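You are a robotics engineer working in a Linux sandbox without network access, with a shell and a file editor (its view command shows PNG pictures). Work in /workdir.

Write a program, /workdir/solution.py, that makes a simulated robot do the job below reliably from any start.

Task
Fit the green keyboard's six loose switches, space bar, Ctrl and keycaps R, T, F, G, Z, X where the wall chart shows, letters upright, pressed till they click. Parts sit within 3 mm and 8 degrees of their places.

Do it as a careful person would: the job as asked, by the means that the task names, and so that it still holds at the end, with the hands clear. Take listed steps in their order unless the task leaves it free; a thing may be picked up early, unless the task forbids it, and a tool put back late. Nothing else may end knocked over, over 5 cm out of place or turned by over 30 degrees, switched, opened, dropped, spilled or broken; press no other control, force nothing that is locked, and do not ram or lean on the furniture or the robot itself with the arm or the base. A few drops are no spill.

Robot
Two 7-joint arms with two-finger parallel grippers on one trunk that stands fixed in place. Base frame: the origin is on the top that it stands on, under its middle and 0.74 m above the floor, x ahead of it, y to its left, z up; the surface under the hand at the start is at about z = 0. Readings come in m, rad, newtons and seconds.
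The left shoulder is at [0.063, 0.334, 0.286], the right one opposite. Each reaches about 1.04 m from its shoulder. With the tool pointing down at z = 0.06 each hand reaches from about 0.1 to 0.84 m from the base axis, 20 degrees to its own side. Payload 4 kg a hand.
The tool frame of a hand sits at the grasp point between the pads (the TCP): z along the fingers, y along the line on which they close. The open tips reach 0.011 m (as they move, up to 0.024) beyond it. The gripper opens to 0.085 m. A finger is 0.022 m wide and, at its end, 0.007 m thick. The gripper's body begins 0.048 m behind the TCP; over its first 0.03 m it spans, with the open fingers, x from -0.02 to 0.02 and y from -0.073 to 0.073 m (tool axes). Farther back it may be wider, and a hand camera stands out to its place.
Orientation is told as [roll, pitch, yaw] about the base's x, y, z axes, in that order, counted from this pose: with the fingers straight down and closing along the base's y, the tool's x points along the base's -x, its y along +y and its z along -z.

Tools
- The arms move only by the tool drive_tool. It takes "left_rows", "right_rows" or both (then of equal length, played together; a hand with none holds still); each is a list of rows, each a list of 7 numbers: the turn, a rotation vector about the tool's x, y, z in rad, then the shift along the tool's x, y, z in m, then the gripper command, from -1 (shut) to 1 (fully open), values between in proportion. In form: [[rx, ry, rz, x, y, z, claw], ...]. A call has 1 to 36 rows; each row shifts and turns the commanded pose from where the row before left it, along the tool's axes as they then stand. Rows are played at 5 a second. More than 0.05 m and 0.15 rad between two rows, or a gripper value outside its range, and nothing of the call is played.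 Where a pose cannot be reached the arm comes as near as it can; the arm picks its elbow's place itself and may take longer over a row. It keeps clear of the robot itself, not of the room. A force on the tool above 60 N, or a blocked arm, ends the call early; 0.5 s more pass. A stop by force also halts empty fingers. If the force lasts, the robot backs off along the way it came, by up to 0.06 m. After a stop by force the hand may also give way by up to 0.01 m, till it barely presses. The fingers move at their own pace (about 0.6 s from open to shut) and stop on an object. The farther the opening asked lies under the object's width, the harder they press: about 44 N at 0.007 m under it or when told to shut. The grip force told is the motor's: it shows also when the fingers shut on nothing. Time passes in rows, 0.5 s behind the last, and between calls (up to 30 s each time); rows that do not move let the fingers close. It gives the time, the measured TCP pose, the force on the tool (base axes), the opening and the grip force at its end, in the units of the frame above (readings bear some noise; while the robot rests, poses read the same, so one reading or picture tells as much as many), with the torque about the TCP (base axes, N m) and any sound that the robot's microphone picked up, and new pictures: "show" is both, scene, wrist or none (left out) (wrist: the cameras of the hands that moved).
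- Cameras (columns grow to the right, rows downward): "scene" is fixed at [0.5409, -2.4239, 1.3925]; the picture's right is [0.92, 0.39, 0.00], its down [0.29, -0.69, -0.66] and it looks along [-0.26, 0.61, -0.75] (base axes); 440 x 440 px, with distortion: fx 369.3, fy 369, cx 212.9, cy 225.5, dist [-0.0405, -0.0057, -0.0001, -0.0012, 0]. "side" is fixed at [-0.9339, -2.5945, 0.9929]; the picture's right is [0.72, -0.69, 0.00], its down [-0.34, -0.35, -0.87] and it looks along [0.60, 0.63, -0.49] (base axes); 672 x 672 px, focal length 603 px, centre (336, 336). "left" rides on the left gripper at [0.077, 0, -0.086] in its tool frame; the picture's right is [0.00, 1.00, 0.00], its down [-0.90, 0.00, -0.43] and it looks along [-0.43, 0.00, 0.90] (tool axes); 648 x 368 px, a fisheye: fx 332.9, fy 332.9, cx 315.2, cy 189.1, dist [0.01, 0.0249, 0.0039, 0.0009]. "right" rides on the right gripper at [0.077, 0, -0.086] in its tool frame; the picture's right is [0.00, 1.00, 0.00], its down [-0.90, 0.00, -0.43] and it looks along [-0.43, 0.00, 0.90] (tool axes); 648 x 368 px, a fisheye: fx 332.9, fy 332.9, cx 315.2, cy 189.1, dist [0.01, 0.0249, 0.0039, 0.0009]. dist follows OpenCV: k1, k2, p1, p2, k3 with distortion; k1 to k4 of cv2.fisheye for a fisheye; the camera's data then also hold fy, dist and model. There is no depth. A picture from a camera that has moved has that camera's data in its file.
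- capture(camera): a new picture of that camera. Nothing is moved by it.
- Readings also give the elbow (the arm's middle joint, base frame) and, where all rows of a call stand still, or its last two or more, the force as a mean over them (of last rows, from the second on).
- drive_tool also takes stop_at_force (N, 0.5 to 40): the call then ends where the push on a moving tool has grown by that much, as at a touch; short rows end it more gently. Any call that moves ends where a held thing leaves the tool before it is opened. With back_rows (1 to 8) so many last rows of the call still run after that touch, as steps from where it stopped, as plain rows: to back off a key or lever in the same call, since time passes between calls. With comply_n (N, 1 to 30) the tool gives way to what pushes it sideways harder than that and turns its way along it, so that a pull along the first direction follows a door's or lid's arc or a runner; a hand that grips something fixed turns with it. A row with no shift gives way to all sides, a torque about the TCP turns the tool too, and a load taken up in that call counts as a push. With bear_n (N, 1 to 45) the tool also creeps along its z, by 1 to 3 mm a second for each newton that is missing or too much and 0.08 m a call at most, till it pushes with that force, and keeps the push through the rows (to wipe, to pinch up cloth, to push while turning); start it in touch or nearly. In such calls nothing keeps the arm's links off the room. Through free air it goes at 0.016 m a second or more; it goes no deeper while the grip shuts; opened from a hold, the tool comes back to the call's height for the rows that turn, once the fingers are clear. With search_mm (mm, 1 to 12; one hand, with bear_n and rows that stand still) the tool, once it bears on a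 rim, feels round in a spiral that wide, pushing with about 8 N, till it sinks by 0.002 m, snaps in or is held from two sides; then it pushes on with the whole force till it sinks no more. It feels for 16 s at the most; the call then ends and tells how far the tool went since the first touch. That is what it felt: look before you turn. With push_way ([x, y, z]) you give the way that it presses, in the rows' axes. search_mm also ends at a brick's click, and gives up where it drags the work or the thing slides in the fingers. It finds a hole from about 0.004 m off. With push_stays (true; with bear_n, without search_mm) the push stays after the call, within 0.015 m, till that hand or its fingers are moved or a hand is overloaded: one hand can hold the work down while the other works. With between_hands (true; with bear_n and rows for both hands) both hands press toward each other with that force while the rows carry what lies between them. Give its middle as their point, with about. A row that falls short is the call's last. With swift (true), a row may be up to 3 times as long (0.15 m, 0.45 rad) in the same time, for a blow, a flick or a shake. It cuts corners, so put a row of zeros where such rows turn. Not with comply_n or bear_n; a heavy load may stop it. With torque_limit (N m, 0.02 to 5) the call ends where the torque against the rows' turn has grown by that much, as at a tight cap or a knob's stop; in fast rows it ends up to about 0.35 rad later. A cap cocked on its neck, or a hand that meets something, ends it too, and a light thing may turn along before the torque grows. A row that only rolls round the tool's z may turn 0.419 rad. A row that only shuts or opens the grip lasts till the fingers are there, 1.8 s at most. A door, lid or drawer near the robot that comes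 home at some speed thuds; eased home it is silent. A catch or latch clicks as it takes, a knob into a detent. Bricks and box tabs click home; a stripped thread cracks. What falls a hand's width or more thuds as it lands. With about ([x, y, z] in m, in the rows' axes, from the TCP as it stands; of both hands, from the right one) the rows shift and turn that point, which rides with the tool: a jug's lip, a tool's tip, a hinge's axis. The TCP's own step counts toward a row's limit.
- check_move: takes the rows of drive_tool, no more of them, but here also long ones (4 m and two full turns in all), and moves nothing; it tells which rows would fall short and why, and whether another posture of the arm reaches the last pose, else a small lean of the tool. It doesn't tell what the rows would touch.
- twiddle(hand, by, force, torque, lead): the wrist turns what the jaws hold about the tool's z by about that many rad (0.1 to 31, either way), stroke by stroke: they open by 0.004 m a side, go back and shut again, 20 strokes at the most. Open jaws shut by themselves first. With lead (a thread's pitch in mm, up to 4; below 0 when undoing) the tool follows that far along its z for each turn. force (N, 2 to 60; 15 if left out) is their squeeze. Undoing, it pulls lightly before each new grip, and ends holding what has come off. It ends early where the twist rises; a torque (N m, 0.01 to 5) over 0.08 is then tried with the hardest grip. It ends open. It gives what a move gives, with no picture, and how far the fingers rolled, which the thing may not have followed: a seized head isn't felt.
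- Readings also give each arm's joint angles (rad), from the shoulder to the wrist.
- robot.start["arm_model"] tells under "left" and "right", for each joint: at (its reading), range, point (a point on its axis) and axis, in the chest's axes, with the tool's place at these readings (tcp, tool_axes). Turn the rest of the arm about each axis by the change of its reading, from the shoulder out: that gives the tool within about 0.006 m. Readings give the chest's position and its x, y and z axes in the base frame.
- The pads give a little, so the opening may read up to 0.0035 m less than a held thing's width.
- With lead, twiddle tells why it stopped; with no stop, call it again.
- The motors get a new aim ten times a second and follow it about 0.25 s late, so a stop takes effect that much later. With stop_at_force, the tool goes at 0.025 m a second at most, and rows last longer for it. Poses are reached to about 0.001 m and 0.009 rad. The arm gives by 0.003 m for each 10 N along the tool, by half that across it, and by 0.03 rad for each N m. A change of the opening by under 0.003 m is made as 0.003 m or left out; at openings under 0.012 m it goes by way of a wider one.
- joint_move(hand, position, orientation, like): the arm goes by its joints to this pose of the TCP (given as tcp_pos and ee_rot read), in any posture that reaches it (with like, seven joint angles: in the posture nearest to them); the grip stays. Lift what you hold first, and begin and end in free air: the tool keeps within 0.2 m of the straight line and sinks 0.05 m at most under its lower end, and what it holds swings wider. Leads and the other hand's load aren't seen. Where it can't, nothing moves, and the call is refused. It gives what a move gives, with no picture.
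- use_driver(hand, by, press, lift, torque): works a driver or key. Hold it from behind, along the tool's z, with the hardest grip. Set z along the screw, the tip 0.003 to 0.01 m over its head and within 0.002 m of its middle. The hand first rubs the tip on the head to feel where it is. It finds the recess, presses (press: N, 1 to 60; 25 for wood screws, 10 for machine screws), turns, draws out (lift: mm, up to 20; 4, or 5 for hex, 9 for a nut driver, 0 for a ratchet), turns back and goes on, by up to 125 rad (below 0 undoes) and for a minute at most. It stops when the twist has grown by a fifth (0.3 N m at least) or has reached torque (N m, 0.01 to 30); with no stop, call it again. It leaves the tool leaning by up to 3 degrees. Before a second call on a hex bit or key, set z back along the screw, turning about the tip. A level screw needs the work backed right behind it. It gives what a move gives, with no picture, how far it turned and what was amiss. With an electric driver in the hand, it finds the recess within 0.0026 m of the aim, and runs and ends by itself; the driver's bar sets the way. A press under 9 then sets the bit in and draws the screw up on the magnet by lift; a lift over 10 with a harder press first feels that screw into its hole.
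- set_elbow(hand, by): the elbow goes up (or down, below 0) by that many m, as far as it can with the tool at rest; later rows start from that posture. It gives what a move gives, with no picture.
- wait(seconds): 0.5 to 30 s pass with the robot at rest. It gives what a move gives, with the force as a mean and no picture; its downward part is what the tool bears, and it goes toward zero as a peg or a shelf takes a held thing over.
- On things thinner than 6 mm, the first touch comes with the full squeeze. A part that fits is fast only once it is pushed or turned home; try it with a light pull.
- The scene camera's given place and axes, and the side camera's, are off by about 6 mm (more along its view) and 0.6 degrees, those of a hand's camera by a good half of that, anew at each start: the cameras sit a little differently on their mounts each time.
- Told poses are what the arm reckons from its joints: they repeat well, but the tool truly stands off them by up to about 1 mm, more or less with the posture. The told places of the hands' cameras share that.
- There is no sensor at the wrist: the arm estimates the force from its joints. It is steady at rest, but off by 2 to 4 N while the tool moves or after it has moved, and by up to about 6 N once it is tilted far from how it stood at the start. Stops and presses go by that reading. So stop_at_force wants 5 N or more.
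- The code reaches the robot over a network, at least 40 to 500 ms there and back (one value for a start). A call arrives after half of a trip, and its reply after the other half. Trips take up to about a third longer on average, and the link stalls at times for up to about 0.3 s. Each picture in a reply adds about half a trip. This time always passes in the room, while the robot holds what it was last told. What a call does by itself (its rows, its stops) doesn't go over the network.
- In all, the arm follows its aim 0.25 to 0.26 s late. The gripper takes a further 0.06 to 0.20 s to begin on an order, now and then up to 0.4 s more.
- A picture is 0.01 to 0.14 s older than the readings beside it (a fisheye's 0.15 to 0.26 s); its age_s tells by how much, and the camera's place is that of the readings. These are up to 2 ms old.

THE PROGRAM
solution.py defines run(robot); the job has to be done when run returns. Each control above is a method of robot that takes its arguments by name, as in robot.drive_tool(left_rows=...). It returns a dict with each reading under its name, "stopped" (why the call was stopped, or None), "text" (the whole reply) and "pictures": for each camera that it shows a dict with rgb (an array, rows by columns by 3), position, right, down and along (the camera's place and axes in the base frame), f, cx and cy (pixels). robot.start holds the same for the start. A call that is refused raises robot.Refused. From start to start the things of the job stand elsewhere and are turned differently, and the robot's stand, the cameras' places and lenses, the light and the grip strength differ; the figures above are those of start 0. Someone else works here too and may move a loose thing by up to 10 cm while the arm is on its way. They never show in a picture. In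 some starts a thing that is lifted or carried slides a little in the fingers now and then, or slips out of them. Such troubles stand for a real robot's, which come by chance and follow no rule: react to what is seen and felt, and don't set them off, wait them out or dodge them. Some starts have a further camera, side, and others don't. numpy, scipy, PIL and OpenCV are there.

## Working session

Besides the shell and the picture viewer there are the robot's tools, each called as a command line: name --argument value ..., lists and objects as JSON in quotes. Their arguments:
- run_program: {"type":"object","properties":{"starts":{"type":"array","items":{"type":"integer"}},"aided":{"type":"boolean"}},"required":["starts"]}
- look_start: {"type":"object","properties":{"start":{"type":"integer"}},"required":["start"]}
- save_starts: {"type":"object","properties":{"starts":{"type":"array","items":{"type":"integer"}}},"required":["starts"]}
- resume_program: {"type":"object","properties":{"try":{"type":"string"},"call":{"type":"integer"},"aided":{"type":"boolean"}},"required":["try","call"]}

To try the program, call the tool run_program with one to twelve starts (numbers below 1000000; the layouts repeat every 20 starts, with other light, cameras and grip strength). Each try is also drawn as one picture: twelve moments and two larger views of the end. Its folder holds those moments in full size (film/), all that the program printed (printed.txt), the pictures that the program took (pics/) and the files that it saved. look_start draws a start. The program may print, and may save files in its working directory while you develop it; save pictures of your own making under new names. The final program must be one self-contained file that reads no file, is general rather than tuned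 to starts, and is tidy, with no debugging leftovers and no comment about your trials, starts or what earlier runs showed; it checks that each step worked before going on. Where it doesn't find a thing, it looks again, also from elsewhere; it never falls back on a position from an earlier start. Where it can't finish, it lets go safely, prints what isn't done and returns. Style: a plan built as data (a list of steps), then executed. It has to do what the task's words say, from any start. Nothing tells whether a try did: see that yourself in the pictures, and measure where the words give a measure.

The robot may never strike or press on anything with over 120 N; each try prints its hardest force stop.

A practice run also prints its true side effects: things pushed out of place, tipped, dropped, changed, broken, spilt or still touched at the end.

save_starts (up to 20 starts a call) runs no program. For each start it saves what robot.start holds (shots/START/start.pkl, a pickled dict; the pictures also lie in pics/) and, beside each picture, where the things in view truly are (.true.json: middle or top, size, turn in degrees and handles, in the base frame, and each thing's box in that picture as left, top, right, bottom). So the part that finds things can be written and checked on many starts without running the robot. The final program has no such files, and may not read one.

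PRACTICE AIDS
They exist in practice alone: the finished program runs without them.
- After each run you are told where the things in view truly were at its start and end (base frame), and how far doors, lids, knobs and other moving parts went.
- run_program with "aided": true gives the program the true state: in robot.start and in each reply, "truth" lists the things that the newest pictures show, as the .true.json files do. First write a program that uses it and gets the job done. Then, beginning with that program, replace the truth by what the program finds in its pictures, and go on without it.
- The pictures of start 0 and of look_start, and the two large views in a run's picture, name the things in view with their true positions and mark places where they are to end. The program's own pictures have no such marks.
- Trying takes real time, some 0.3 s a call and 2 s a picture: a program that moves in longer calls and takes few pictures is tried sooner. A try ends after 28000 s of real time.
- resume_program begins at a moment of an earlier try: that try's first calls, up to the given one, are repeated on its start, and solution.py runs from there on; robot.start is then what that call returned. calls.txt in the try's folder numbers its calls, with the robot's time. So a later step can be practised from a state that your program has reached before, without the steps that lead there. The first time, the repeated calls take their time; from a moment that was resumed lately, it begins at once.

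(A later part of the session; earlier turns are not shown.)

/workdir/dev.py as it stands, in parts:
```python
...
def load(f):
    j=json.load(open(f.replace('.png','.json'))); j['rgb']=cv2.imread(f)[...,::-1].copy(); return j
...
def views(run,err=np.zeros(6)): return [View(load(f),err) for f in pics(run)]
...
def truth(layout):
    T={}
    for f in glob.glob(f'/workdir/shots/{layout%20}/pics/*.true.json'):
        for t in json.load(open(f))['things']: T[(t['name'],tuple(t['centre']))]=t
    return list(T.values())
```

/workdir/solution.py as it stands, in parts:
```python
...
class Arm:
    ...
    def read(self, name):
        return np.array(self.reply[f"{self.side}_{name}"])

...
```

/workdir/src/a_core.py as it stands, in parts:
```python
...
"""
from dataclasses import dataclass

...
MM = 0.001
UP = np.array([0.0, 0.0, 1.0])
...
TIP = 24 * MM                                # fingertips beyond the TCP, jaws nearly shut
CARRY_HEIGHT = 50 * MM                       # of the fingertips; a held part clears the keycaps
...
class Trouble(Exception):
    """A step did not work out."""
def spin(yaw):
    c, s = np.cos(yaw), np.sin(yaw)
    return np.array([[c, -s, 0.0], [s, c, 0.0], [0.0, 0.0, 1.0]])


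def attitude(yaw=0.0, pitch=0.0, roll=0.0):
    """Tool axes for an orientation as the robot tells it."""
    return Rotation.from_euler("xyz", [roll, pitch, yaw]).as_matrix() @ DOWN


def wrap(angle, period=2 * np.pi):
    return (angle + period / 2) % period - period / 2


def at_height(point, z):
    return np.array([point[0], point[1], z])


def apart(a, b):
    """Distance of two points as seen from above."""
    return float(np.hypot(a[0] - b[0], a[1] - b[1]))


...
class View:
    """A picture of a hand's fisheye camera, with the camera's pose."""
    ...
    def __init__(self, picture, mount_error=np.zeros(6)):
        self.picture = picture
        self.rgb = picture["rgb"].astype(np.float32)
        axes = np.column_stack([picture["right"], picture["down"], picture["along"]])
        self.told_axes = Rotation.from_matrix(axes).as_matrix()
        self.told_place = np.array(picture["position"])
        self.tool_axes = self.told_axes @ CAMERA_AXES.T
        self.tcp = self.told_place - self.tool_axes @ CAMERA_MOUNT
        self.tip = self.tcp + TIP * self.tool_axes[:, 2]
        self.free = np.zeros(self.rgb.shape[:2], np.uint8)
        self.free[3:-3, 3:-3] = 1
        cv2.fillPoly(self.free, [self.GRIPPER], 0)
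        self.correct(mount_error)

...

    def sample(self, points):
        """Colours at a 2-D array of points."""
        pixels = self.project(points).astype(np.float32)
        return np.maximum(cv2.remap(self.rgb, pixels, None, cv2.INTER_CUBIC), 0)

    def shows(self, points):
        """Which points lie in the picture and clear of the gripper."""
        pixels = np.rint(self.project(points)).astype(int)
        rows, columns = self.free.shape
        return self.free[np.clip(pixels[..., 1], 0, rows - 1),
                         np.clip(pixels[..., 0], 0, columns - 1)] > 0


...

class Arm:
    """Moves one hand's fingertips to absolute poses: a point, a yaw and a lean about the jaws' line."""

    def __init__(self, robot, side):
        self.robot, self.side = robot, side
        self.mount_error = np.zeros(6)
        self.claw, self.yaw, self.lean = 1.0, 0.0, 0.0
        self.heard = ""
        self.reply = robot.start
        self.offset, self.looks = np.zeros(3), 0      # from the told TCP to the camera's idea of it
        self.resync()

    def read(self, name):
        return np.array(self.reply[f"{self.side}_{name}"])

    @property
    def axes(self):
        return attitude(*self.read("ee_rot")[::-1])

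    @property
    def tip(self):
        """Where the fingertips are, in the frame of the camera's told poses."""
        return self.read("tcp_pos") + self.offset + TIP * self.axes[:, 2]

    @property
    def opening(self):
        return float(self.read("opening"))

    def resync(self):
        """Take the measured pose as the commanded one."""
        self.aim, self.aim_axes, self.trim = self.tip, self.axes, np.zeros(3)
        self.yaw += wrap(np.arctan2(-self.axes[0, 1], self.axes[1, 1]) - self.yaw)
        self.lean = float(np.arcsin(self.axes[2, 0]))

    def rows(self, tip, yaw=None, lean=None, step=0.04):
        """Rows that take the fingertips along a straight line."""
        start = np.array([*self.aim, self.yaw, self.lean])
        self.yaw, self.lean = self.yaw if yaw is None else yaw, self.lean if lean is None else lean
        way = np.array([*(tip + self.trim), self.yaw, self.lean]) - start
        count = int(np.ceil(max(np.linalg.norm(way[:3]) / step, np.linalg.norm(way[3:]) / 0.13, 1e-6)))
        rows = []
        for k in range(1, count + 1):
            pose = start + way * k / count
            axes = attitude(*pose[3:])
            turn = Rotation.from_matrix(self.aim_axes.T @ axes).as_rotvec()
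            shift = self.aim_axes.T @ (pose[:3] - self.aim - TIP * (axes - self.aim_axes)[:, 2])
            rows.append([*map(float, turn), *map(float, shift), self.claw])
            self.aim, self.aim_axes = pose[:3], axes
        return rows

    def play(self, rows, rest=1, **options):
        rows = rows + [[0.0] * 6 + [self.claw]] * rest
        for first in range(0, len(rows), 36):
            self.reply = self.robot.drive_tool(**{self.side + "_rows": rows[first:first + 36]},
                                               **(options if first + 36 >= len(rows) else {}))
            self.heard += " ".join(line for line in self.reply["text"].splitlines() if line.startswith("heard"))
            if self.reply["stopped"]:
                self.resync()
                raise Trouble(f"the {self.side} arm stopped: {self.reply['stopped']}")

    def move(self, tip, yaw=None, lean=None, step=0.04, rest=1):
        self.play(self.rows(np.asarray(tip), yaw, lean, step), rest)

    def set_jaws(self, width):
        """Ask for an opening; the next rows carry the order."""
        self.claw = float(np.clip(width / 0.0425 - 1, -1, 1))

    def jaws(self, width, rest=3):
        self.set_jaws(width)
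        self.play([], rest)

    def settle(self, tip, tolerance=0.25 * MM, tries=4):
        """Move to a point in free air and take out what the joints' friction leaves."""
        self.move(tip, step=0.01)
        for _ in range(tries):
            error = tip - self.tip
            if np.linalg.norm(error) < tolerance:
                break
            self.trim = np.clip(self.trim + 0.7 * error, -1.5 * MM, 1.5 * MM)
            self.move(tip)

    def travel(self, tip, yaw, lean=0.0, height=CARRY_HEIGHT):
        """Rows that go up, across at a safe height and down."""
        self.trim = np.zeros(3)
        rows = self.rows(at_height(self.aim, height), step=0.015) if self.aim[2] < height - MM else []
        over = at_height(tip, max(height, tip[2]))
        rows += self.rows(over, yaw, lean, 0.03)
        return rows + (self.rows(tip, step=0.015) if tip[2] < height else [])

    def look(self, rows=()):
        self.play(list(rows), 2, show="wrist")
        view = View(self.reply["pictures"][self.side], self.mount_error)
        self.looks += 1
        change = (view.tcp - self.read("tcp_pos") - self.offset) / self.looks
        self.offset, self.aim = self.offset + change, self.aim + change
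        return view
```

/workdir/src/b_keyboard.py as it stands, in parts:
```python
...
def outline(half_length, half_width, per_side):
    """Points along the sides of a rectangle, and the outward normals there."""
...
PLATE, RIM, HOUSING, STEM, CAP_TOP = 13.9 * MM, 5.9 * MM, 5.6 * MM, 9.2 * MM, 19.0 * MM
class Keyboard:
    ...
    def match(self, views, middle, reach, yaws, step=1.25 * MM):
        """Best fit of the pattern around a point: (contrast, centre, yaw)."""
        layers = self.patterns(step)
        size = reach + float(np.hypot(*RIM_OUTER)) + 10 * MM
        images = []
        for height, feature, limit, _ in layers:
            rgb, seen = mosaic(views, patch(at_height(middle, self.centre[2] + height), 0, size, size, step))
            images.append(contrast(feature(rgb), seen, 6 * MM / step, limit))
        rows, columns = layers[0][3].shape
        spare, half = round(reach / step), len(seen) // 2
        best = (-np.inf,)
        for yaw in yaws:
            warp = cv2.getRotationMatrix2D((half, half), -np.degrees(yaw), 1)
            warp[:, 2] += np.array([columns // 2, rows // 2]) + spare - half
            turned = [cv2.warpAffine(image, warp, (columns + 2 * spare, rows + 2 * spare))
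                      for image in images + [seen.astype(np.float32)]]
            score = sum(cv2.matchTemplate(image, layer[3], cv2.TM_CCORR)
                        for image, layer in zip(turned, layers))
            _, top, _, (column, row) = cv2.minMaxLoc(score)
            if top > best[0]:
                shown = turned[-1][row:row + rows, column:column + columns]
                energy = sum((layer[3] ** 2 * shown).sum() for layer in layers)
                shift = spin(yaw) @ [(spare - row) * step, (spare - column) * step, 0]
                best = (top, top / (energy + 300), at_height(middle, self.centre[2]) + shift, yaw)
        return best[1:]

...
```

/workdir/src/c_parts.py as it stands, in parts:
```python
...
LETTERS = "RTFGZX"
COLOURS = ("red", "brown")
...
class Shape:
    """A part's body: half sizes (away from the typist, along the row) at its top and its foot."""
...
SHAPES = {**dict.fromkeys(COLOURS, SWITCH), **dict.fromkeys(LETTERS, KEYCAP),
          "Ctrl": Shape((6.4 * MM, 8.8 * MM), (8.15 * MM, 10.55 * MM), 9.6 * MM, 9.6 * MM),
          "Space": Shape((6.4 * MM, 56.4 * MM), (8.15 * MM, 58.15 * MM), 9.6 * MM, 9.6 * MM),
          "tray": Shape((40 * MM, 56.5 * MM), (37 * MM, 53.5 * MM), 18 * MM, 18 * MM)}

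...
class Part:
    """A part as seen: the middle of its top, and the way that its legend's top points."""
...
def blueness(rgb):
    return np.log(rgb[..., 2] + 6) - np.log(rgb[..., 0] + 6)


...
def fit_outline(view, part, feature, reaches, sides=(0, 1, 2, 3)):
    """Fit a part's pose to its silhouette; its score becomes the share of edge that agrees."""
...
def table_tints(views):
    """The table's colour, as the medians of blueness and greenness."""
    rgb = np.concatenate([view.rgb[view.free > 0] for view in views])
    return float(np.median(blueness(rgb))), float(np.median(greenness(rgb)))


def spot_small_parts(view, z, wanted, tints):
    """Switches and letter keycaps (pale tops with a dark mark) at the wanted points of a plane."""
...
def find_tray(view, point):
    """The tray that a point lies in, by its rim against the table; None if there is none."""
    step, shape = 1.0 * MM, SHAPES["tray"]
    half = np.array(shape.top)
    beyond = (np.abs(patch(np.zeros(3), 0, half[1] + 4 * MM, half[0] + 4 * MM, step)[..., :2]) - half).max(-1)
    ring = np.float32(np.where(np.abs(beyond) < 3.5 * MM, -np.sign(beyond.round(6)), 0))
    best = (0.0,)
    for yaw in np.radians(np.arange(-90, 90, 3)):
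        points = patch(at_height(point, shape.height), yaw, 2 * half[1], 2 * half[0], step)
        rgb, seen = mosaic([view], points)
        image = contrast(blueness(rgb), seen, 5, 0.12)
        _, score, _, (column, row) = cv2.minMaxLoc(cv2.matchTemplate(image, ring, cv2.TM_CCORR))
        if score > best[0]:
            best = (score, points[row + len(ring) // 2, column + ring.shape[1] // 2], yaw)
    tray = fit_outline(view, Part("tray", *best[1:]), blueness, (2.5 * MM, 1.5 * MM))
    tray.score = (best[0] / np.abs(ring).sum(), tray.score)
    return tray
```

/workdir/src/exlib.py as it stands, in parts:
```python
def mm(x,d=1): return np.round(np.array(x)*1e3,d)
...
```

View /workdir/v/a.png

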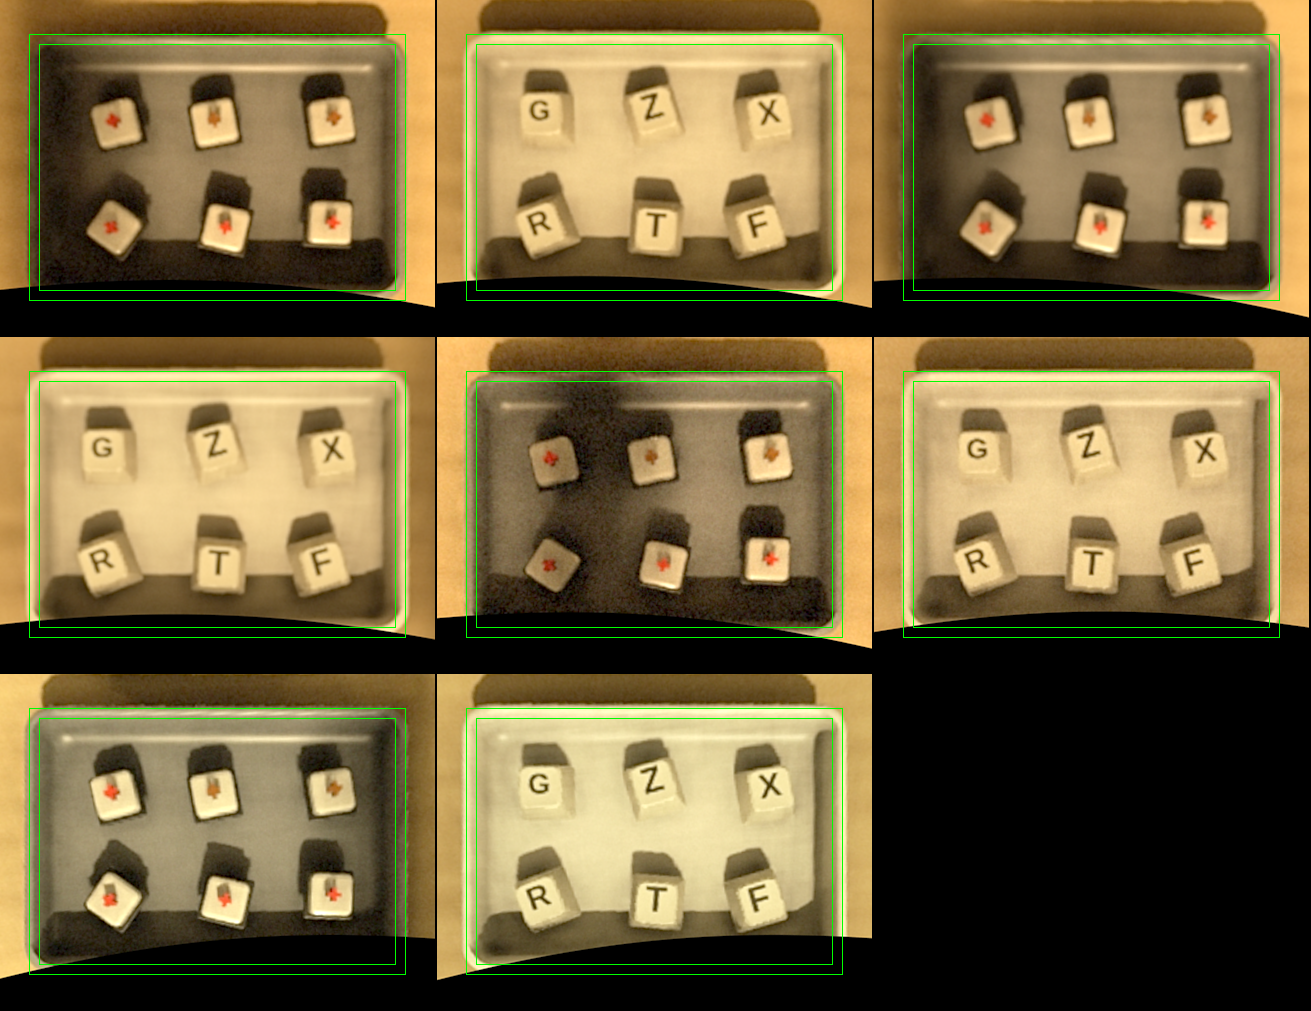

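```bash
cd /workdir; awk '/^def run/,0' runs/015_start41/solution.py; cat runs/015_start41/printed.txt; ls runs/015_start41/pics | grep png | tr '\n' ' '
```

```text
def run(robot):
    A,k,tints,parts=setup(robot)
    sw=[]
    for p in sorted(parts,key=lambda p:-p.score):
        if p.kind in COLOURS and all(apart(p.top,q.top)>0.01 for q in sw): sw.append(p)
    print(len(sw),[(p.kind,round(p.score,2)) for p in parts if p.kind not in COLOURS])
    for part,name in zip(sw[:3],['0','Back','Home']):
        own=pick(A,k,tints,part,0.0025)
        v=A.look(A.travel(k.key(name,0.036),k.yaw)); k.refine(v,k.socket_edges); h=in_hand(v,'red',own); o1=v.tool_axes.T@(h.top-v.tip)
        v=A.look(A.rows(k.key(name,0.013),k.yaw,step=0.01)); k.refine(v,k.socket_edges); h=in_hand(v,'red',own); o2=v.tool_axes.T@(h.top-v.tip)
        print(name,'own',mm(own,2),mm(o1,2),mm(o2,2),round(h.score,2),round(h.yaw-k.yaw,3))
        c=k.key(name,SWITCH.height)-(h.top-v.tip); R=spin(k.yaw); rel=lambda:mm(R.T@(A.tip-c),2)
        A.settle(c+[0,0,0.001],0.0002); out=[rel()]
        A.move(c-[0,0,0.0015],step=0.0005); out.append(rel())
        n=0
        while A.tip[2]>c[2]-0.0009 and n<12:
            n+=1; rows=[]
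            for a in np.arange(8)*np.pi/4: rows+=A.rows(c+R@[0.0002*n*np.cos(a),0.0002*n*np.sin(a),-0.0015])
            A.play(rows,0); out.append(rel())
        print('  ',n,*out)
        if n<12:
            out=[]
            for d in ([1,0],[-1,0],[0,1],[0,-1],[0,0]):
                A.move(c+R@[d[0]*0.001,d[1]*0.001,-0.0018],step=0.0005); out.append(rel())
            print('   walls',*out)
            A.jaws(0.017); A.move(c+[0,0,0.012],step=0.005); k0=k.key(name); v=A.look(); k.refine(v,k.socket_edges); print('   kb moved',mm(k.key(name)-k0,2)); k.sockets.discard(name)
            A.set_jaws(0); p=k.key(name,0.012)+R@[0,0.001*(name=='Home'),0]; A.move(p,k.yaw-np.pi/2); A.settle(p); A.heard=''; out=[]
            for z in (0.004,0,-0.002,-0.004,-0.006):
                A.move(at_height(p,k.centre[2]+z),step=0.002); out.append((mm(A.tip[2]-k.centre[2]),A.read('contact_force')[2]))
                if 'snap' in A.heard: break
            print('   press',A.heard,np.array(out).tolist()); A.move(p,step=0.004)
        else: break
6 [('Space', 0.69), ('Ctrl', 0.84), ('X', 0.96), ('Z', 0.94), ('G', 0.94), ('F', 0.95), ('T', 0.93), ('R', 0.94)]
pick red 0.89 0.85 ztri 13.0 z 14.7 off [ 0.5 -0.2 -2.4] -0.3 [ 0.5 -0.2 -2.4] w 12.8 19.6
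0 own [ 0.52  0.18 -2.4 ] [ 0.    0.27 -2.4 ] [-0.19  0.26 -2.4 ] 1.0 -0.004
   7 [ 0.14 -0.35  0.9 ] [ 0.19 -0.1   0.4 ] [ 0.3 -0.   0.4] [0.3 0.1 0.4] [0.28 0.22 0.4 ] [0.38 0.22 0.4 ] [0.38 0.22 0.4 ] [0.41 0.24 0.4 ] [-0.34 -0.28 -1.5 ]
   walls [-0.31 -0.28 -1.7 ] [-0.94 -0.25 -1.7 ] [-0.9   0.08 -1.7 ] [-0.37 -0.37 -1.6 ] [-0.47 -0.37 -1.6 ]
   kb moved [-0.16 -0.36  0.  ]
   press heard: clickheard: snap [[6.9, 4.7], [5.9, 12.6]]
pick red 0.95 0.81 ztri 13.6 z 14.8 off [ 0.1 -0.1 -2.7] 0.1 [ 0.1 -0.1 -2.7] w 13.2 18.9
Back own [ 0.14  0.14 -2.7 ] [ 0.39  0.21 -2.7 ] [-0.19  0.27 -2.7 ] 1.0 -0.006
   0 [0.07 0.66 0.37] [ 0.06  0.36 -1.53]
   walls [ 0.41  0.35 -1.53] [-0.29  0.38 -1.33] [-0.45  0.29 -1.63] [-0.36 -0.09 -1.63] [-0.36 -0.02 -1.63]
   kb moved [-0.19  0.21  0.  ]
   press heard: clickheard: snap [[6.9, 6.9], [6.1, 15.4]]
pick red 0.9 0.87 ztri 14.9 z 14.7 off [ 0.5  0.  -2.6] -0.4 [ 0.5  0.1 -2.6] w 13.2 18.8
Home own [ 0.5  -0.13 -2.6 ] [ 0.27  0.22 -2.6 ] [-0.08  0.21 -2.6 ] 1.0 0.001
   10 [0.01 0.97 1.15] [0.   0.87 0.55] [-0.    0.84  0.45] [-0.01  0.74  0.45] [-0.01  0.74  0.45] [-0.01  0.74  0.45] [0.15 0.74 0.45] [0.14 0.64 0.45] [0.77 0.09 0.45] [ 0.75 -0.31  0.45] [ 0.75 -0.31  0.45] [ 1.14 -0.78 -0.95]
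   walls [ 1.17  0.07 -0.95] [-0.79  0.01 -1.55] [-0.82  0.11 -1.65] [-0.36 -0.47 -1.35] [-0.33  0.04 -1.45]
   kb moved [-0.24 -0.01  0.  ]
   press heard: clickheard: snap [[6.8, 5.3], [5.8, 14.2]]
000_left.png 000_right.png 000_scene.png 000_side.png 003_right.png 004_right.png 005_right.png 007_right.png 008_right.png 010_right.png 011_right.png 012_right.png 014_right.png 015_right.png 016_right.png 018_right.png 021_right.png 022_right.png 038_right.png 040_right.png 066_right.png 079_right.png 080_right.png 096_right.png 097_right.png 113_right.png 125_right.png 126_right.png 141_right.png 142_right.png 169_right.png 
```

```bash
cd /workdir; cat > /tmp/t.py <<'E'
exec(open('/workdir/dev.py').read())
for l in range(20):
    T=truth(l); g=lambda n:[t for t in T if t['name']==n]
    caps=np.array([t['centre'] for t in g('letter keycap') if t['centre'][2]<0.012]); sw=np.array([t['centre'] for t in g('red key switch')+g('brown key switch') if t['centre'][2]<0.012])
    R=caps[caps[:,1].argmax()]
    o=''
    for n in ('mug','kettle'):
        for t in g(n)[:1]: o+=f" {n} {np.round(np.array(t['centre'][:2])-R[:2],3)} {t['size']}"
    sp,ct=g('space bar')[0],g('control keycap')[0]; sh=np.array([0.063,-0.334])
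    print(l,'sw',sw.mean(0)[:2].round(3),'cap',caps.mean(0)[:2].round(3),o,'| sp',sp['centre'][:2],sp['yaw'],round(np.linalg.norm(sp['centre'][:2]-sh),2),'ct',ct['centre'][:2],ct['yaw'],round(np.linalg.norm(ct['centre'][:2]-sh),2))
E
python3 /tmp/t.py; grep -l check_move runs/*/solution.py; grep -h -A6 -i "check" runs/01[0-2]*/printed.txt | head -30
```

```text
0 sw [0.41 0.04] cap [0.4  0.18]  kettle [0.23 0.16] [0.219, 0.156, 0.196] | sp [0.442, -0.115] -39.0 0.44 ct [0.331, -0.145] 2.0 0.33
1 sw [ 0.41 -0.01] cap [0.4  0.15]  | sp [0.383, -0.214] 96.0 0.34 ct [0.274, -0.163] -98.0 0.27
2 sw [0.35 0.03] cap [0.36 0.19]  | sp [0.264, -0.179] 64.0 0.25 ct [0.188, -0.232] -57.0 0.16
3 sw [ 0.4  -0.05] cap [0.41 0.14]  | sp [0.216, -0.218] 51.0 0.19 ct [0.356, -0.191] 108.0 0.33
4 sw [ 0.4  -0.02] cap [0.4  0.13]  | sp [0.381, -0.203] 90.0 0.34 ct [0.279, -0.306] 53.0 0.22
5 sw [ 0.36 -0.06] cap [0.34 0.14]  kettle [0.23 0.15] [0.219, 0.156, 0.196] | sp [0.245, -0.249] -45.0 0.2 ct [0.319, -0.165] 132.0 0.31
6 sw [ 0.4  -0.04] cap [0.4  0.11]  | sp [0.239, -0.323] -97.0 0.18 ct [0.259, -0.176] 153.0 0.25
7 sw [ 0.37 -0.01] cap [0.34 0.15]  kettle [0.23 0.19] [0.219, 0.156, 0.196] | sp [0.21, -0.184] 88.0 0.21 ct [0.335, -0.101] 112.0 0.36
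8 sw [0.35 0.06] cap [0.36 0.22]  | sp [0.192, -0.129] 28.0 0.24 ct [0.296, -0.113] -111.0 0.32
9 sw [ 0.4  -0.02] cap [0.4  0.15]  | sp [0.206, -0.225] -1.0 0.18 ct [0.319, -0.154] -74.0 0.31
10 sw [0.36 0.09] cap [0.35 0.23]  kettle [0.22 0.16] [0.219, 0.156, 0.196] | sp [0.344, -0.068] -112.0 0.39 ct [0.258, -0.06] 119.0 0.34
11 sw [0.38 0.06] cap [0.35 0.23]  kettle [0.22 0.17] [0.219, 0.156, 0.196] | sp [0.206, -0.15] 56.0 0.23 ct [0.415, -0.033] -72.0 0.46
12 sw [ 0.35 -0.  ] cap [0.36 0.14]  | sp [0.222, -0.207] -157.0 0.2 ct [0.176, -0.128] -36.0 0.23
13 sw [0.4  0.02] cap [0.41 0.2 ]  kettle [0.19 0.14] [0.219, 0.156, 0.196] | sp [0.397, -0.15] -40.0 0.38 ct [0.233, -0.24] 151.0 0.19
14 sw [ 0.41 -0.01] cap [0.4  0.13]  mug [-0.01  0.14] [0.116, 0.078, 0.095] | sp [0.349, -0.217] 128.0 0.31 ct [0.365, -0.129] 86.0 0.37
15 sw [ 0.41 -0.05] cap [0.4  0.12]  | sp [0.287, -0.212] 65.0 0.26 ct [0.324, -0.347] 83.0 0.26
16 sw [0.36 0.02] cap [0.36 0.17]  mug [-0.01  0.15] [0.116, 0.078, 0.095] | sp [0.243, -0.214] -173.0 0.22 ct [0.352, -0.099] 108.0 0.37
17 sw [0.41 0.02] cap [0.39 0.22]  | sp [0.337, -0.144] -49.0 0.33 ct [0.228, -0.138] 26.0 0.26
18 sw [0.39 0.11] cap [0.4  0.27]  | sp [0.303, -0.205] -21.0 0.27 ct [0.223, -0.022] 141.0 0.35
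19 sw [0.34 0.03] cap [0.35 0.17]  | sp [0.319, -0.215] -83.0 0.28 ct [0.208, -0.175] -127.0 0.22
```

```bash
cd /workdir; python3 - <<'E'
s=open('src/a_core.py').read()
a=s.index('class Arm:')
s=s[:a]+'''class Arm:
    """Moves one hand's fingertips to absolute poses: a point and [yaw, lean, roll]."""

    def __init__(self, robot, side):
        self.robot, self.side = robot, side
        self.mount_error = np.zeros(6)
        self.claw, self.turn = 1.0, np.zeros(3)
        self.heard = ""
        self.reply = robot.start
        self.offset, self.looks = np.zeros(3), 0      # from the told TCP to the camera's idea of it
        self.resync()

    def read(self, name):
        return np.array(self.reply[f"{self.side}_{name}"])

    @property
    def axes(self):
        return attitude(*self.read("ee_rot")[::-1])

    @property
    def tip(self):
        """Where the fingertips are, in the frame of the camera's told poses."""
        return self.read("tcp_pos") + self.offset + TIP * self.axes[:, 2]

    @property
    def opening(self):
        return float(self.read("opening"))

    def resync(self):
        """Take the measured pose as the commanded one."""
        self.aim, self.trim = self.tip, np.zeros(3)
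        self.turn = self.turn + wrap(self.read("ee_rot")[::-1] - self.turn)

    def row(self, start, end):
        before, after = attitude(*start[3:]), attitude(*end[3:])
        turn = Rotation.from_matrix(before.T @ after).as_rotvec()
        shift = before.T @ (end[:3] - start[:3] - TIP * (after - before)[:, 2])
        return [*map(float, turn), *map(float, shift), self.claw]

    def rows(self, tip, turn=None, step=0.04):
        """Rows that take the fingertips along a straight line; a turn may be a yaw alone."""
        start = np.array([*self.aim, *self.turn])
        self.aim, self.turn = tip + self.trim, self.turn if turn is None else full_turn(turn)
        way = np.array([*self.aim, *self.turn]) - start
        count = int(np.ceil(max(np.linalg.norm(way[:3]) / step, np.linalg.norm(way[3:]) / 0.13, 1e-6)))
        return [self.row(start + way * k / count, start + way * (k + 1) / count) for k in range(count)]

    def play(self, rows, rest=1, **options):
        rows = rows + [[0.0] * 6 + [self.claw]] * rest
        for first in range(0, len(rows), 36):
            self.reply = self.robot.drive_tool(**{self.side + "_rows": rows[first:first + 36]},
                                               **(options if first + 36 >= len(rows) else {}))
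            self.heard += " ".join(line for line in self.reply["text"].splitlines() if line.startswith("heard"))
            if self.reply["stopped"]:
                self.resync()
                raise Trouble(f"the {self.side} arm stopped: {self.reply['stopped']}")

    def move(self, tip, turn=None, step=0.04, rest=1):
        self.play(self.rows(tip, turn, step), rest)

    def set_jaws(self, width):
        """Ask for an opening; the next rows carry the order."""
        self.claw = float(np.clip(width / 0.0425 - 1, -1, 1))

    def jaws(self, width, rest=3):
        self.set_jaws(width)
        self.play([], rest)

    def settle(self, tip, turn=None, tolerance=0.25 * MM, tries=4):
        """Move to a point in free air and take out what the joints' friction leaves."""
        self.move(tip, turn, step=0.01)
        for _ in range(tries):
            error = tip - self.tip
            if np.linalg.norm(error) < tolerance:
                break
            self.trim = np.clip(self.trim + 0.7 * error, -1.5 * MM, 1.5 * MM)
            self.move(tip)

    def travel(self, tip, turn, height=CARRY_HEIGHT):
        """Rows that go up, across at a safe height and down."""
        self.trim = np.zeros(3)
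        rows = self.rows(at_height(self.aim, height), step=0.015) if self.aim[2] < height - MM else []
        rows += self.rows(at_height(tip, max(height, tip[2])), turn, 0.03)
        return rows + (self.rows(tip, step=0.015) if tip[2] < height else [])

    def look(self, rows=()):
        """Play rows that end in free air, and take a picture."""
        self.play(list(rows), 2, show="wrist")
        view = View(self.reply["pictures"][self.side], self.mount_error)
        self.looks += 1
        change = (view.tcp - self.read("tcp_pos") - self.offset) / self.looks
        self.offset, self.aim = self.offset + change, self.aim + change
        if np.linalg.norm(self.aim - self.tip) > 3 * MM:
            note('off aim', mm(self.aim - self.tip), self.reply["text"][:300])
            self.resync()
        return view
'''
s=s.replace('''def wrap(angle''','''def full_turn(turn):
    """[yaw, lean, roll] of a turn that may be given as a yaw alone."""
    return np.array([turn, 0.0, 0.0] if np.isscalar(turn) else turn, float)


def wrap(angle''')
s=s.replace('''        self.tip = self.tcp + TIP * self.tool_axes[:, 2]
''','''        self.tip = self.tcp + TIP * self.tool_axes[:, 2]
        self.yaw = np.arctan2(-self.tool_axes[0, 1], self.tool_axes[1, 1])
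''')
s=s.replace('''    def sample(self, points):''','''    def on_level(self, point, z):
        """The point at height z that is seen in line with the given one."""
        ray = point - self.place
        return self.place + ray * (z - self.place[2]) / ray[2]

    def sample(self, points):''')
open('src/a_core.py','w').write(s)

s=open('src/c_parts.py').read()
s=s.replace('Shape((40 * MM, 56.5 * MM), (37 * MM, 53.5 * MM), 18 * MM, 18 * MM)','Shape((39.2 * MM, 57 * MM), (36.2 * MM, 54 * MM), 18 * MM, 18 * MM)')
s=s.replace('''    tray = fit_outline(view, Part("tray", *best[1:]), blueness, (2.5 * MM, 1.5 * MM))
    tray.score = (best[0] / np.abs(ring).sum(), tray.score)
    return tray
''','''    tray = fit_outline(view, Part("tray", *best[1:]), blueness, (2.5 * MM, 1.5 * MM))
    rim, outward = (values @ spin(tray.yaw).T for values in outline(*half, 15))
    inside, outside = (tray.top + rim + side * 2.5 * MM * outward for side in (-1, 1))
    seen = view.shows(inside) & view.shows(outside)
    inside, outside = (blueness(view.sample(points[None]))[0][seen] for points in (inside, outside))
    return tray if seen.mean() > 0.5 and np.mean(inside > outside + 0.08) > 0.8 else None
''')
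s=s.replace("best = (0.0,)\n    for yaw in np.radians(np.arange(-90","best = (-np.inf,)\n    for yaw in np.radians(np.arange(-90")
open('src/c_parts.py','w').write(s)
E
cat > src/e_grasps.py <<'E'


# ---------------------------------------------------------------- grasps

PAD_HALF = 11 * MM
# A finger's underside: how far out from the pad's face, how far up from the tip.
FINGER = np.array([(0, 0), (3.6, 0), (7.3, 0), (7.3, 3), (7.3, 6), (10, 6), (13, 6), (13, 12)]) * MM
JAW_PLAY = 1.8 * MM


@dataclass
class Box:
    """Something that the fingers have to keep clear of."""
    top: np.ndarray
    yaw: float
    half: tuple

    def clearance(self, points):
        own = (points - self.top) @ spin(self.yaw)
        return np.maximum((np.abs(own[..., :2]) - self.half).max(-1), own[..., 2])


def part_box(part):
    stem = (STEM - HOUSING) * UP if part.kind in COLOURS else 0
    return [Box(part.top, part.yaw, SHAPES[part.kind].foot), Box(part.top + stem, part.yaw, (2 * MM, 2 * MM))]


def tray_walls(tray):
    length, width = SHAPES["tray"].foot
    return [Box(tray.top + spin(tray.yaw) @ np.multiply(side, shift), tray.yaw, half) for side in (-1, 1)
            for shift, half in (([length + 0.01, 0, 0], (0.01, width + 0.02)),
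                                ([0, width + 0.01, 0], (length + 0.02, 0.01)))]


@dataclass
class Grasp:
    tip: np.ndarray
    turn: np.ndarray
    width: float                             # of the part between the jaws
    opening: float                           # on the way in

    def clearance(self, boxes):
        own = np.array([[x, side * (self.opening / 2 + out), -up] for x in np.linspace(-PAD_HALF, PAD_HALF, 11)
                        for side in (-1, 1) for out, up in FINGER])
        points = self.tip + own @ attitude(*self.turn).T
        return min((box.clearance(points).min() for box in boxes), default=1.0)


def width_across(part, yaw):
    """The part's width between jaws at a yaw that is square to it."""
    return 2 * SHAPES[part.kind].foot[int(abs(np.cos(yaw - part.yaw)) > 0.7)]


def rolled_grasp(part, yaw, roll, depth, offset):
    """A grasp from above with the higher finger `depth` down the part's side."""
    width, axes = width_across(part, yaw), attitude(yaw, 0, roll)
    rise = width * abs(np.sin(roll))
    slant = (depth + rise) * np.tan(roll)
    tip = part.top + axes @ [offset, -slant / 2, depth + rise / 2]
    return Grasp(tip, np.array([yaw, 0, roll]), width, width * np.cos(roll) + abs(slant) + 2 * JAW_PLAY)


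def rank_grasps(part, yaws, depths, deepest, boxes):
    """For each yaw the grasp that keeps clearest of the boxes, rolled and shifted only at need; best first."""
    ranked = []
    for order, yaw in enumerate(yaws):
        options = []
        for roll, depth, offset in product(np.radians([0, 4, -4, 7, -7, 10, -10, 13, -13]), depths,
                                           np.array([0, 2.5, -2.5, 5, -5]) * MM):
            grasp = rolled_grasp(part, yaw, roll, depth, offset)
            if part.top[2] - grasp.tip[2] <= deepest:
                merit = 3 * min(grasp.clearance(boxes), 1.2 * MM) + 0.8 * depth - 0.1 * abs(offset)
                options.append((merit / MM - 5 * abs(roll) - 0.8 * order, grasp))
        ranked.append(max(options, key=lambda option: option[0]))
    return [grasp for _, grasp in sorted(ranked, key=lambda option: -option[0])]
E
sed -i 's/^from dataclasses import dataclass/from dataclasses import dataclass, replace\nfrom itertools import product/' src/a_core.py
cat > /tmp/t.py <<'E'
exec(open('/workdir/dev.py').read())
import time
for s in (41,44,47,51,55,58):
    err=np.load(f'runs/014_start{s}/cal.npy'); V=views(f'014_start{s}',err[:6]); tints=table_tints(V[1:5])
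    print(s,[find_tray(v,v.tip-spin(v.yaw)@[0.055,0,0]) is not None for v in (V[i] for i in (13,14,15,16,17,-1))])
    if s not in (41,58): continue
    for i in (13,15):
        v=V[i]; p=v.tip-spin(v.yaw)@[0.055,0,0]; t=find_tray(v,p)
        P=spot_small_parts(v,0.0148 if i==13 else 0.0136,lambda q:apart(q,p)<0.055,tints)
        P.sort(key=lambda q:(LETTERS.find(q.kind),q.kind!='red',q.top[0]))
        for k,q in enumerate(P):
            if i==13: q.yaw=t.yaw+wrap(q.yaw-t.yaw,np.pi/2)
            B=tray_walls(t)+[b for r in P[k+1:] for b in part_box(r)]; t0=time.time()
            G=rank_grasps(q,[q.yaw,q.yaw-np.pi/2],np.array([2.5,3.2,4])*MM if i==15 else np.array([2.0,2.4,2.8])*MM,5*MM if i==15 else 3.05*MM,B)
            print(q.kind,(spin(t.yaw).T@(q.top-t.top))[:2]*1e3,round(np.degrees(q.yaw-t.yaw)),*[f"| yaw {np.degrees(g.turn[0]-q.yaw):.0f} roll {np.degrees(g.turn[2]):.0f} own {attitude(*g.turn).T@(g.tip-q.top)*1e3} open {g.opening*1e3:.1f} clear {g.clearance(B)*1e3:.1f}" for g in G],round(time.time()-t0,1))
print(attitude(0,0,0.2))
E
python3 /tmp/t.py
```

```text
41 [True, False, True, False, False, False]
red [-19.78  31.6 ] -36 | yaw 0 roll -4 own [-5.    0.12  2.85] open 16.7 clear 1.2 | yaw -90 roll 0 own [5.  0.  2.4] open 16.5 clear 0.3 0.1
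red [-19.83  -2.57] -13 | yaw 0 roll 0 own [-2.5  0.   2.8] open 16.5 clear 3.2 | yaw -90 roll 0 own [ 5.  -0.   2.8] open 16.5 clear -0.2 0.1
red [-18.05 -34.78] -2 | yaw 0 roll -4 own [0.   0.12 2.85] open 16.7 clear 1.2 | yaw -90 roll -4 own [0.   0.12 2.85] open 16.7 clear 1.2 0.1
red [12.33 31.23] 15 | yaw 0 roll 4 own [-0.   -0.12  2.85] open 16.7 clear 1.4 | yaw -90 roll 0 own [ 2.5 -0.   2.8] open 16.5 clear 1.2 0.1
brown [12.68  1.  ] 11 | yaw 0 roll 0 own [0.  0.  2.8] open 16.5 clear 7.7 | yaw -90 roll 0 own [ 5.  -0.   2.8] open 16.5 clear 1.5 0.0
brown [ 13.44 -35.07] 9 | yaw 0 roll -4 own [-0.    0.12  2.85] open 16.7 clear 1.2 | yaw -90 roll 4 own [ 0.   -0.12  2.85] open 16.7 clear 1.4 0.0
R [-19.01  35.33] 22 | yaw 0 roll 4 own [ 0.   -0.18  4.57] open 20.2 clear -1.7 | yaw -90 roll 0 own [-5.   0.   2.5] open 19.9 clear -1.1 0.1
T [-19.89  -0.37] -5 | yaw 0 roll 0 own [0. 0. 4.] open 19.9 clear 2.0 | yaw -90 roll 0 own [2.5 0.  3.2] open 19.9 clear -1.6 0.1
F [-19.51 -32.53] 17 | yaw 0 roll -10 own [-5.    0.47  3.92] open 20.6 clear 1.4 | yaw -90 roll 0 own [-5.   0.   3.2] open 19.9 clear -1.6 0.1
G [15.76 35.02] 3 | yaw 0 roll 10 own [ 0.   -0.47  3.92] open 20.6 clear 0.9 | yaw -90 roll 13 own [-0.   -0.71  4.33] open 20.9 clear 1.7 0.1
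Z [17.06  0.46] 16 | yaw 0 roll 0 own [0. 0. 4.] open 19.9 clear 2.4 | yaw -90 roll 10 own [ 5.   -0.47  3.92] open 20.6 clear 0.6 0.1
X [ 15.19 -35.68] 10 | yaw -90 roll 13 own [-0.   -0.71  4.33] open 20.9 clear 1.7 | yaw 0 roll -7 own [-5.    0.28  3.49] open 20.3 clear 0.0 0.1
44 [True, False, True, False, False, False]
47 [True, False, True, True, False, False]
51 [True, False, True, False, False, False]
55 [True, False, True, False, False, False]
58 [True, False, True, False, False, False]
red [-19.73  31.4 ] -34 | yaw 0 roll -4 own [-5.    0.12  2.85] open 16.7 clear 1.3 | yaw -90 roll 0 own [ 5.  -0.   2.4] open 16.5 clear 0.2 0.1
red [-19.65  -2.85] -13 | yaw 0 roll 0 own [-2.5  0.   2.8] open 16.5 clear 3.2 | yaw -90 roll 0 own [5.  0.  2.8] open 16.5 clear 0.0 0.1
red [-17.83 -35.06] -3 | yaw 0 roll -4 own [-0.    0.12  2.85] open 16.7 clear 1.2 | yaw -90 roll -4 own [0.   0.12 2.85] open 16.7 clear 1.2 0.1
red [12.39 31.05] 14 | yaw 0 roll 4 own [ 0.   -0.12  2.85] open 16.7 clear 1.4 | yaw -90 roll 0 own [ 5.  -0.   2.8] open 16.5 clear 1.7 0.1
brown [12.8  0.7] 11 | yaw 0 roll 0 own [0.  0.  2.8] open 16.5 clear 7.5 | yaw -90 roll 0 own [5.  0.  2.8] open 16.5 clear 1.4 0.0
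brown [ 13.59 -35.31] 9 | yaw 0 roll -4 own [0.   0.12 2.85] open 16.7 clear 1.2 | yaw -90 roll 4 own [ 0.   -0.12  2.85] open 16.7 clear 1.4 0.0
R [-19.23  35.22] 23 | yaw 0 roll 4 own [ 0.   -0.18  4.57] open 20.2 clear -1.6 | yaw -90 roll 0 own [-5.   0.   2.5] open 19.9 clear -1.3 0.1
T [-20.09  -0.31] -5 | yaw 0 roll 0 own [0. 0. 4.] open 19.9 clear 2.0 | yaw -90 roll 0 own [ 5.  -0.   3.2] open 19.9 clear -1.6 0.1
F [-19.73 -32.51] 17 | yaw 0 roll -10 own [-5.    0.47  3.92] open 20.6 clear 1.4 | yaw -90 roll 0 own [-5.  -0.   3.2] open 19.9 clear -1.8 0.1
G [15.47 35.  ] -1 | yaw -90 roll 10 own [ 0.   -0.47  3.92] open 20.6 clear 1.4 | yaw 0 roll 10 own [ 5.   -0.47  3.92] open 20.6 clear 0.9 0.1
Z [16.8   0.42] 16 | yaw 0 roll 0 own [0. 0. 4.] open 19.9 clear 2.4 | yaw -90 roll 10 own [ 5.   -0.47  3.92] open 20.6 clear 0.9 0.1
X [ 14.9  -35.64] 10 | yaw -90 roll 13 own [-0.   -0.71  4.33] open 20.9 clear 1.7 | yaw 0 roll -7 own [-5.    0.28  3.49] open 20.3 clear 0.1 0.1
[[-1.    0.    0.  ]
 [ 0.    0.98  0.2 ]
 [ 0.    0.2  -0.98]]
```

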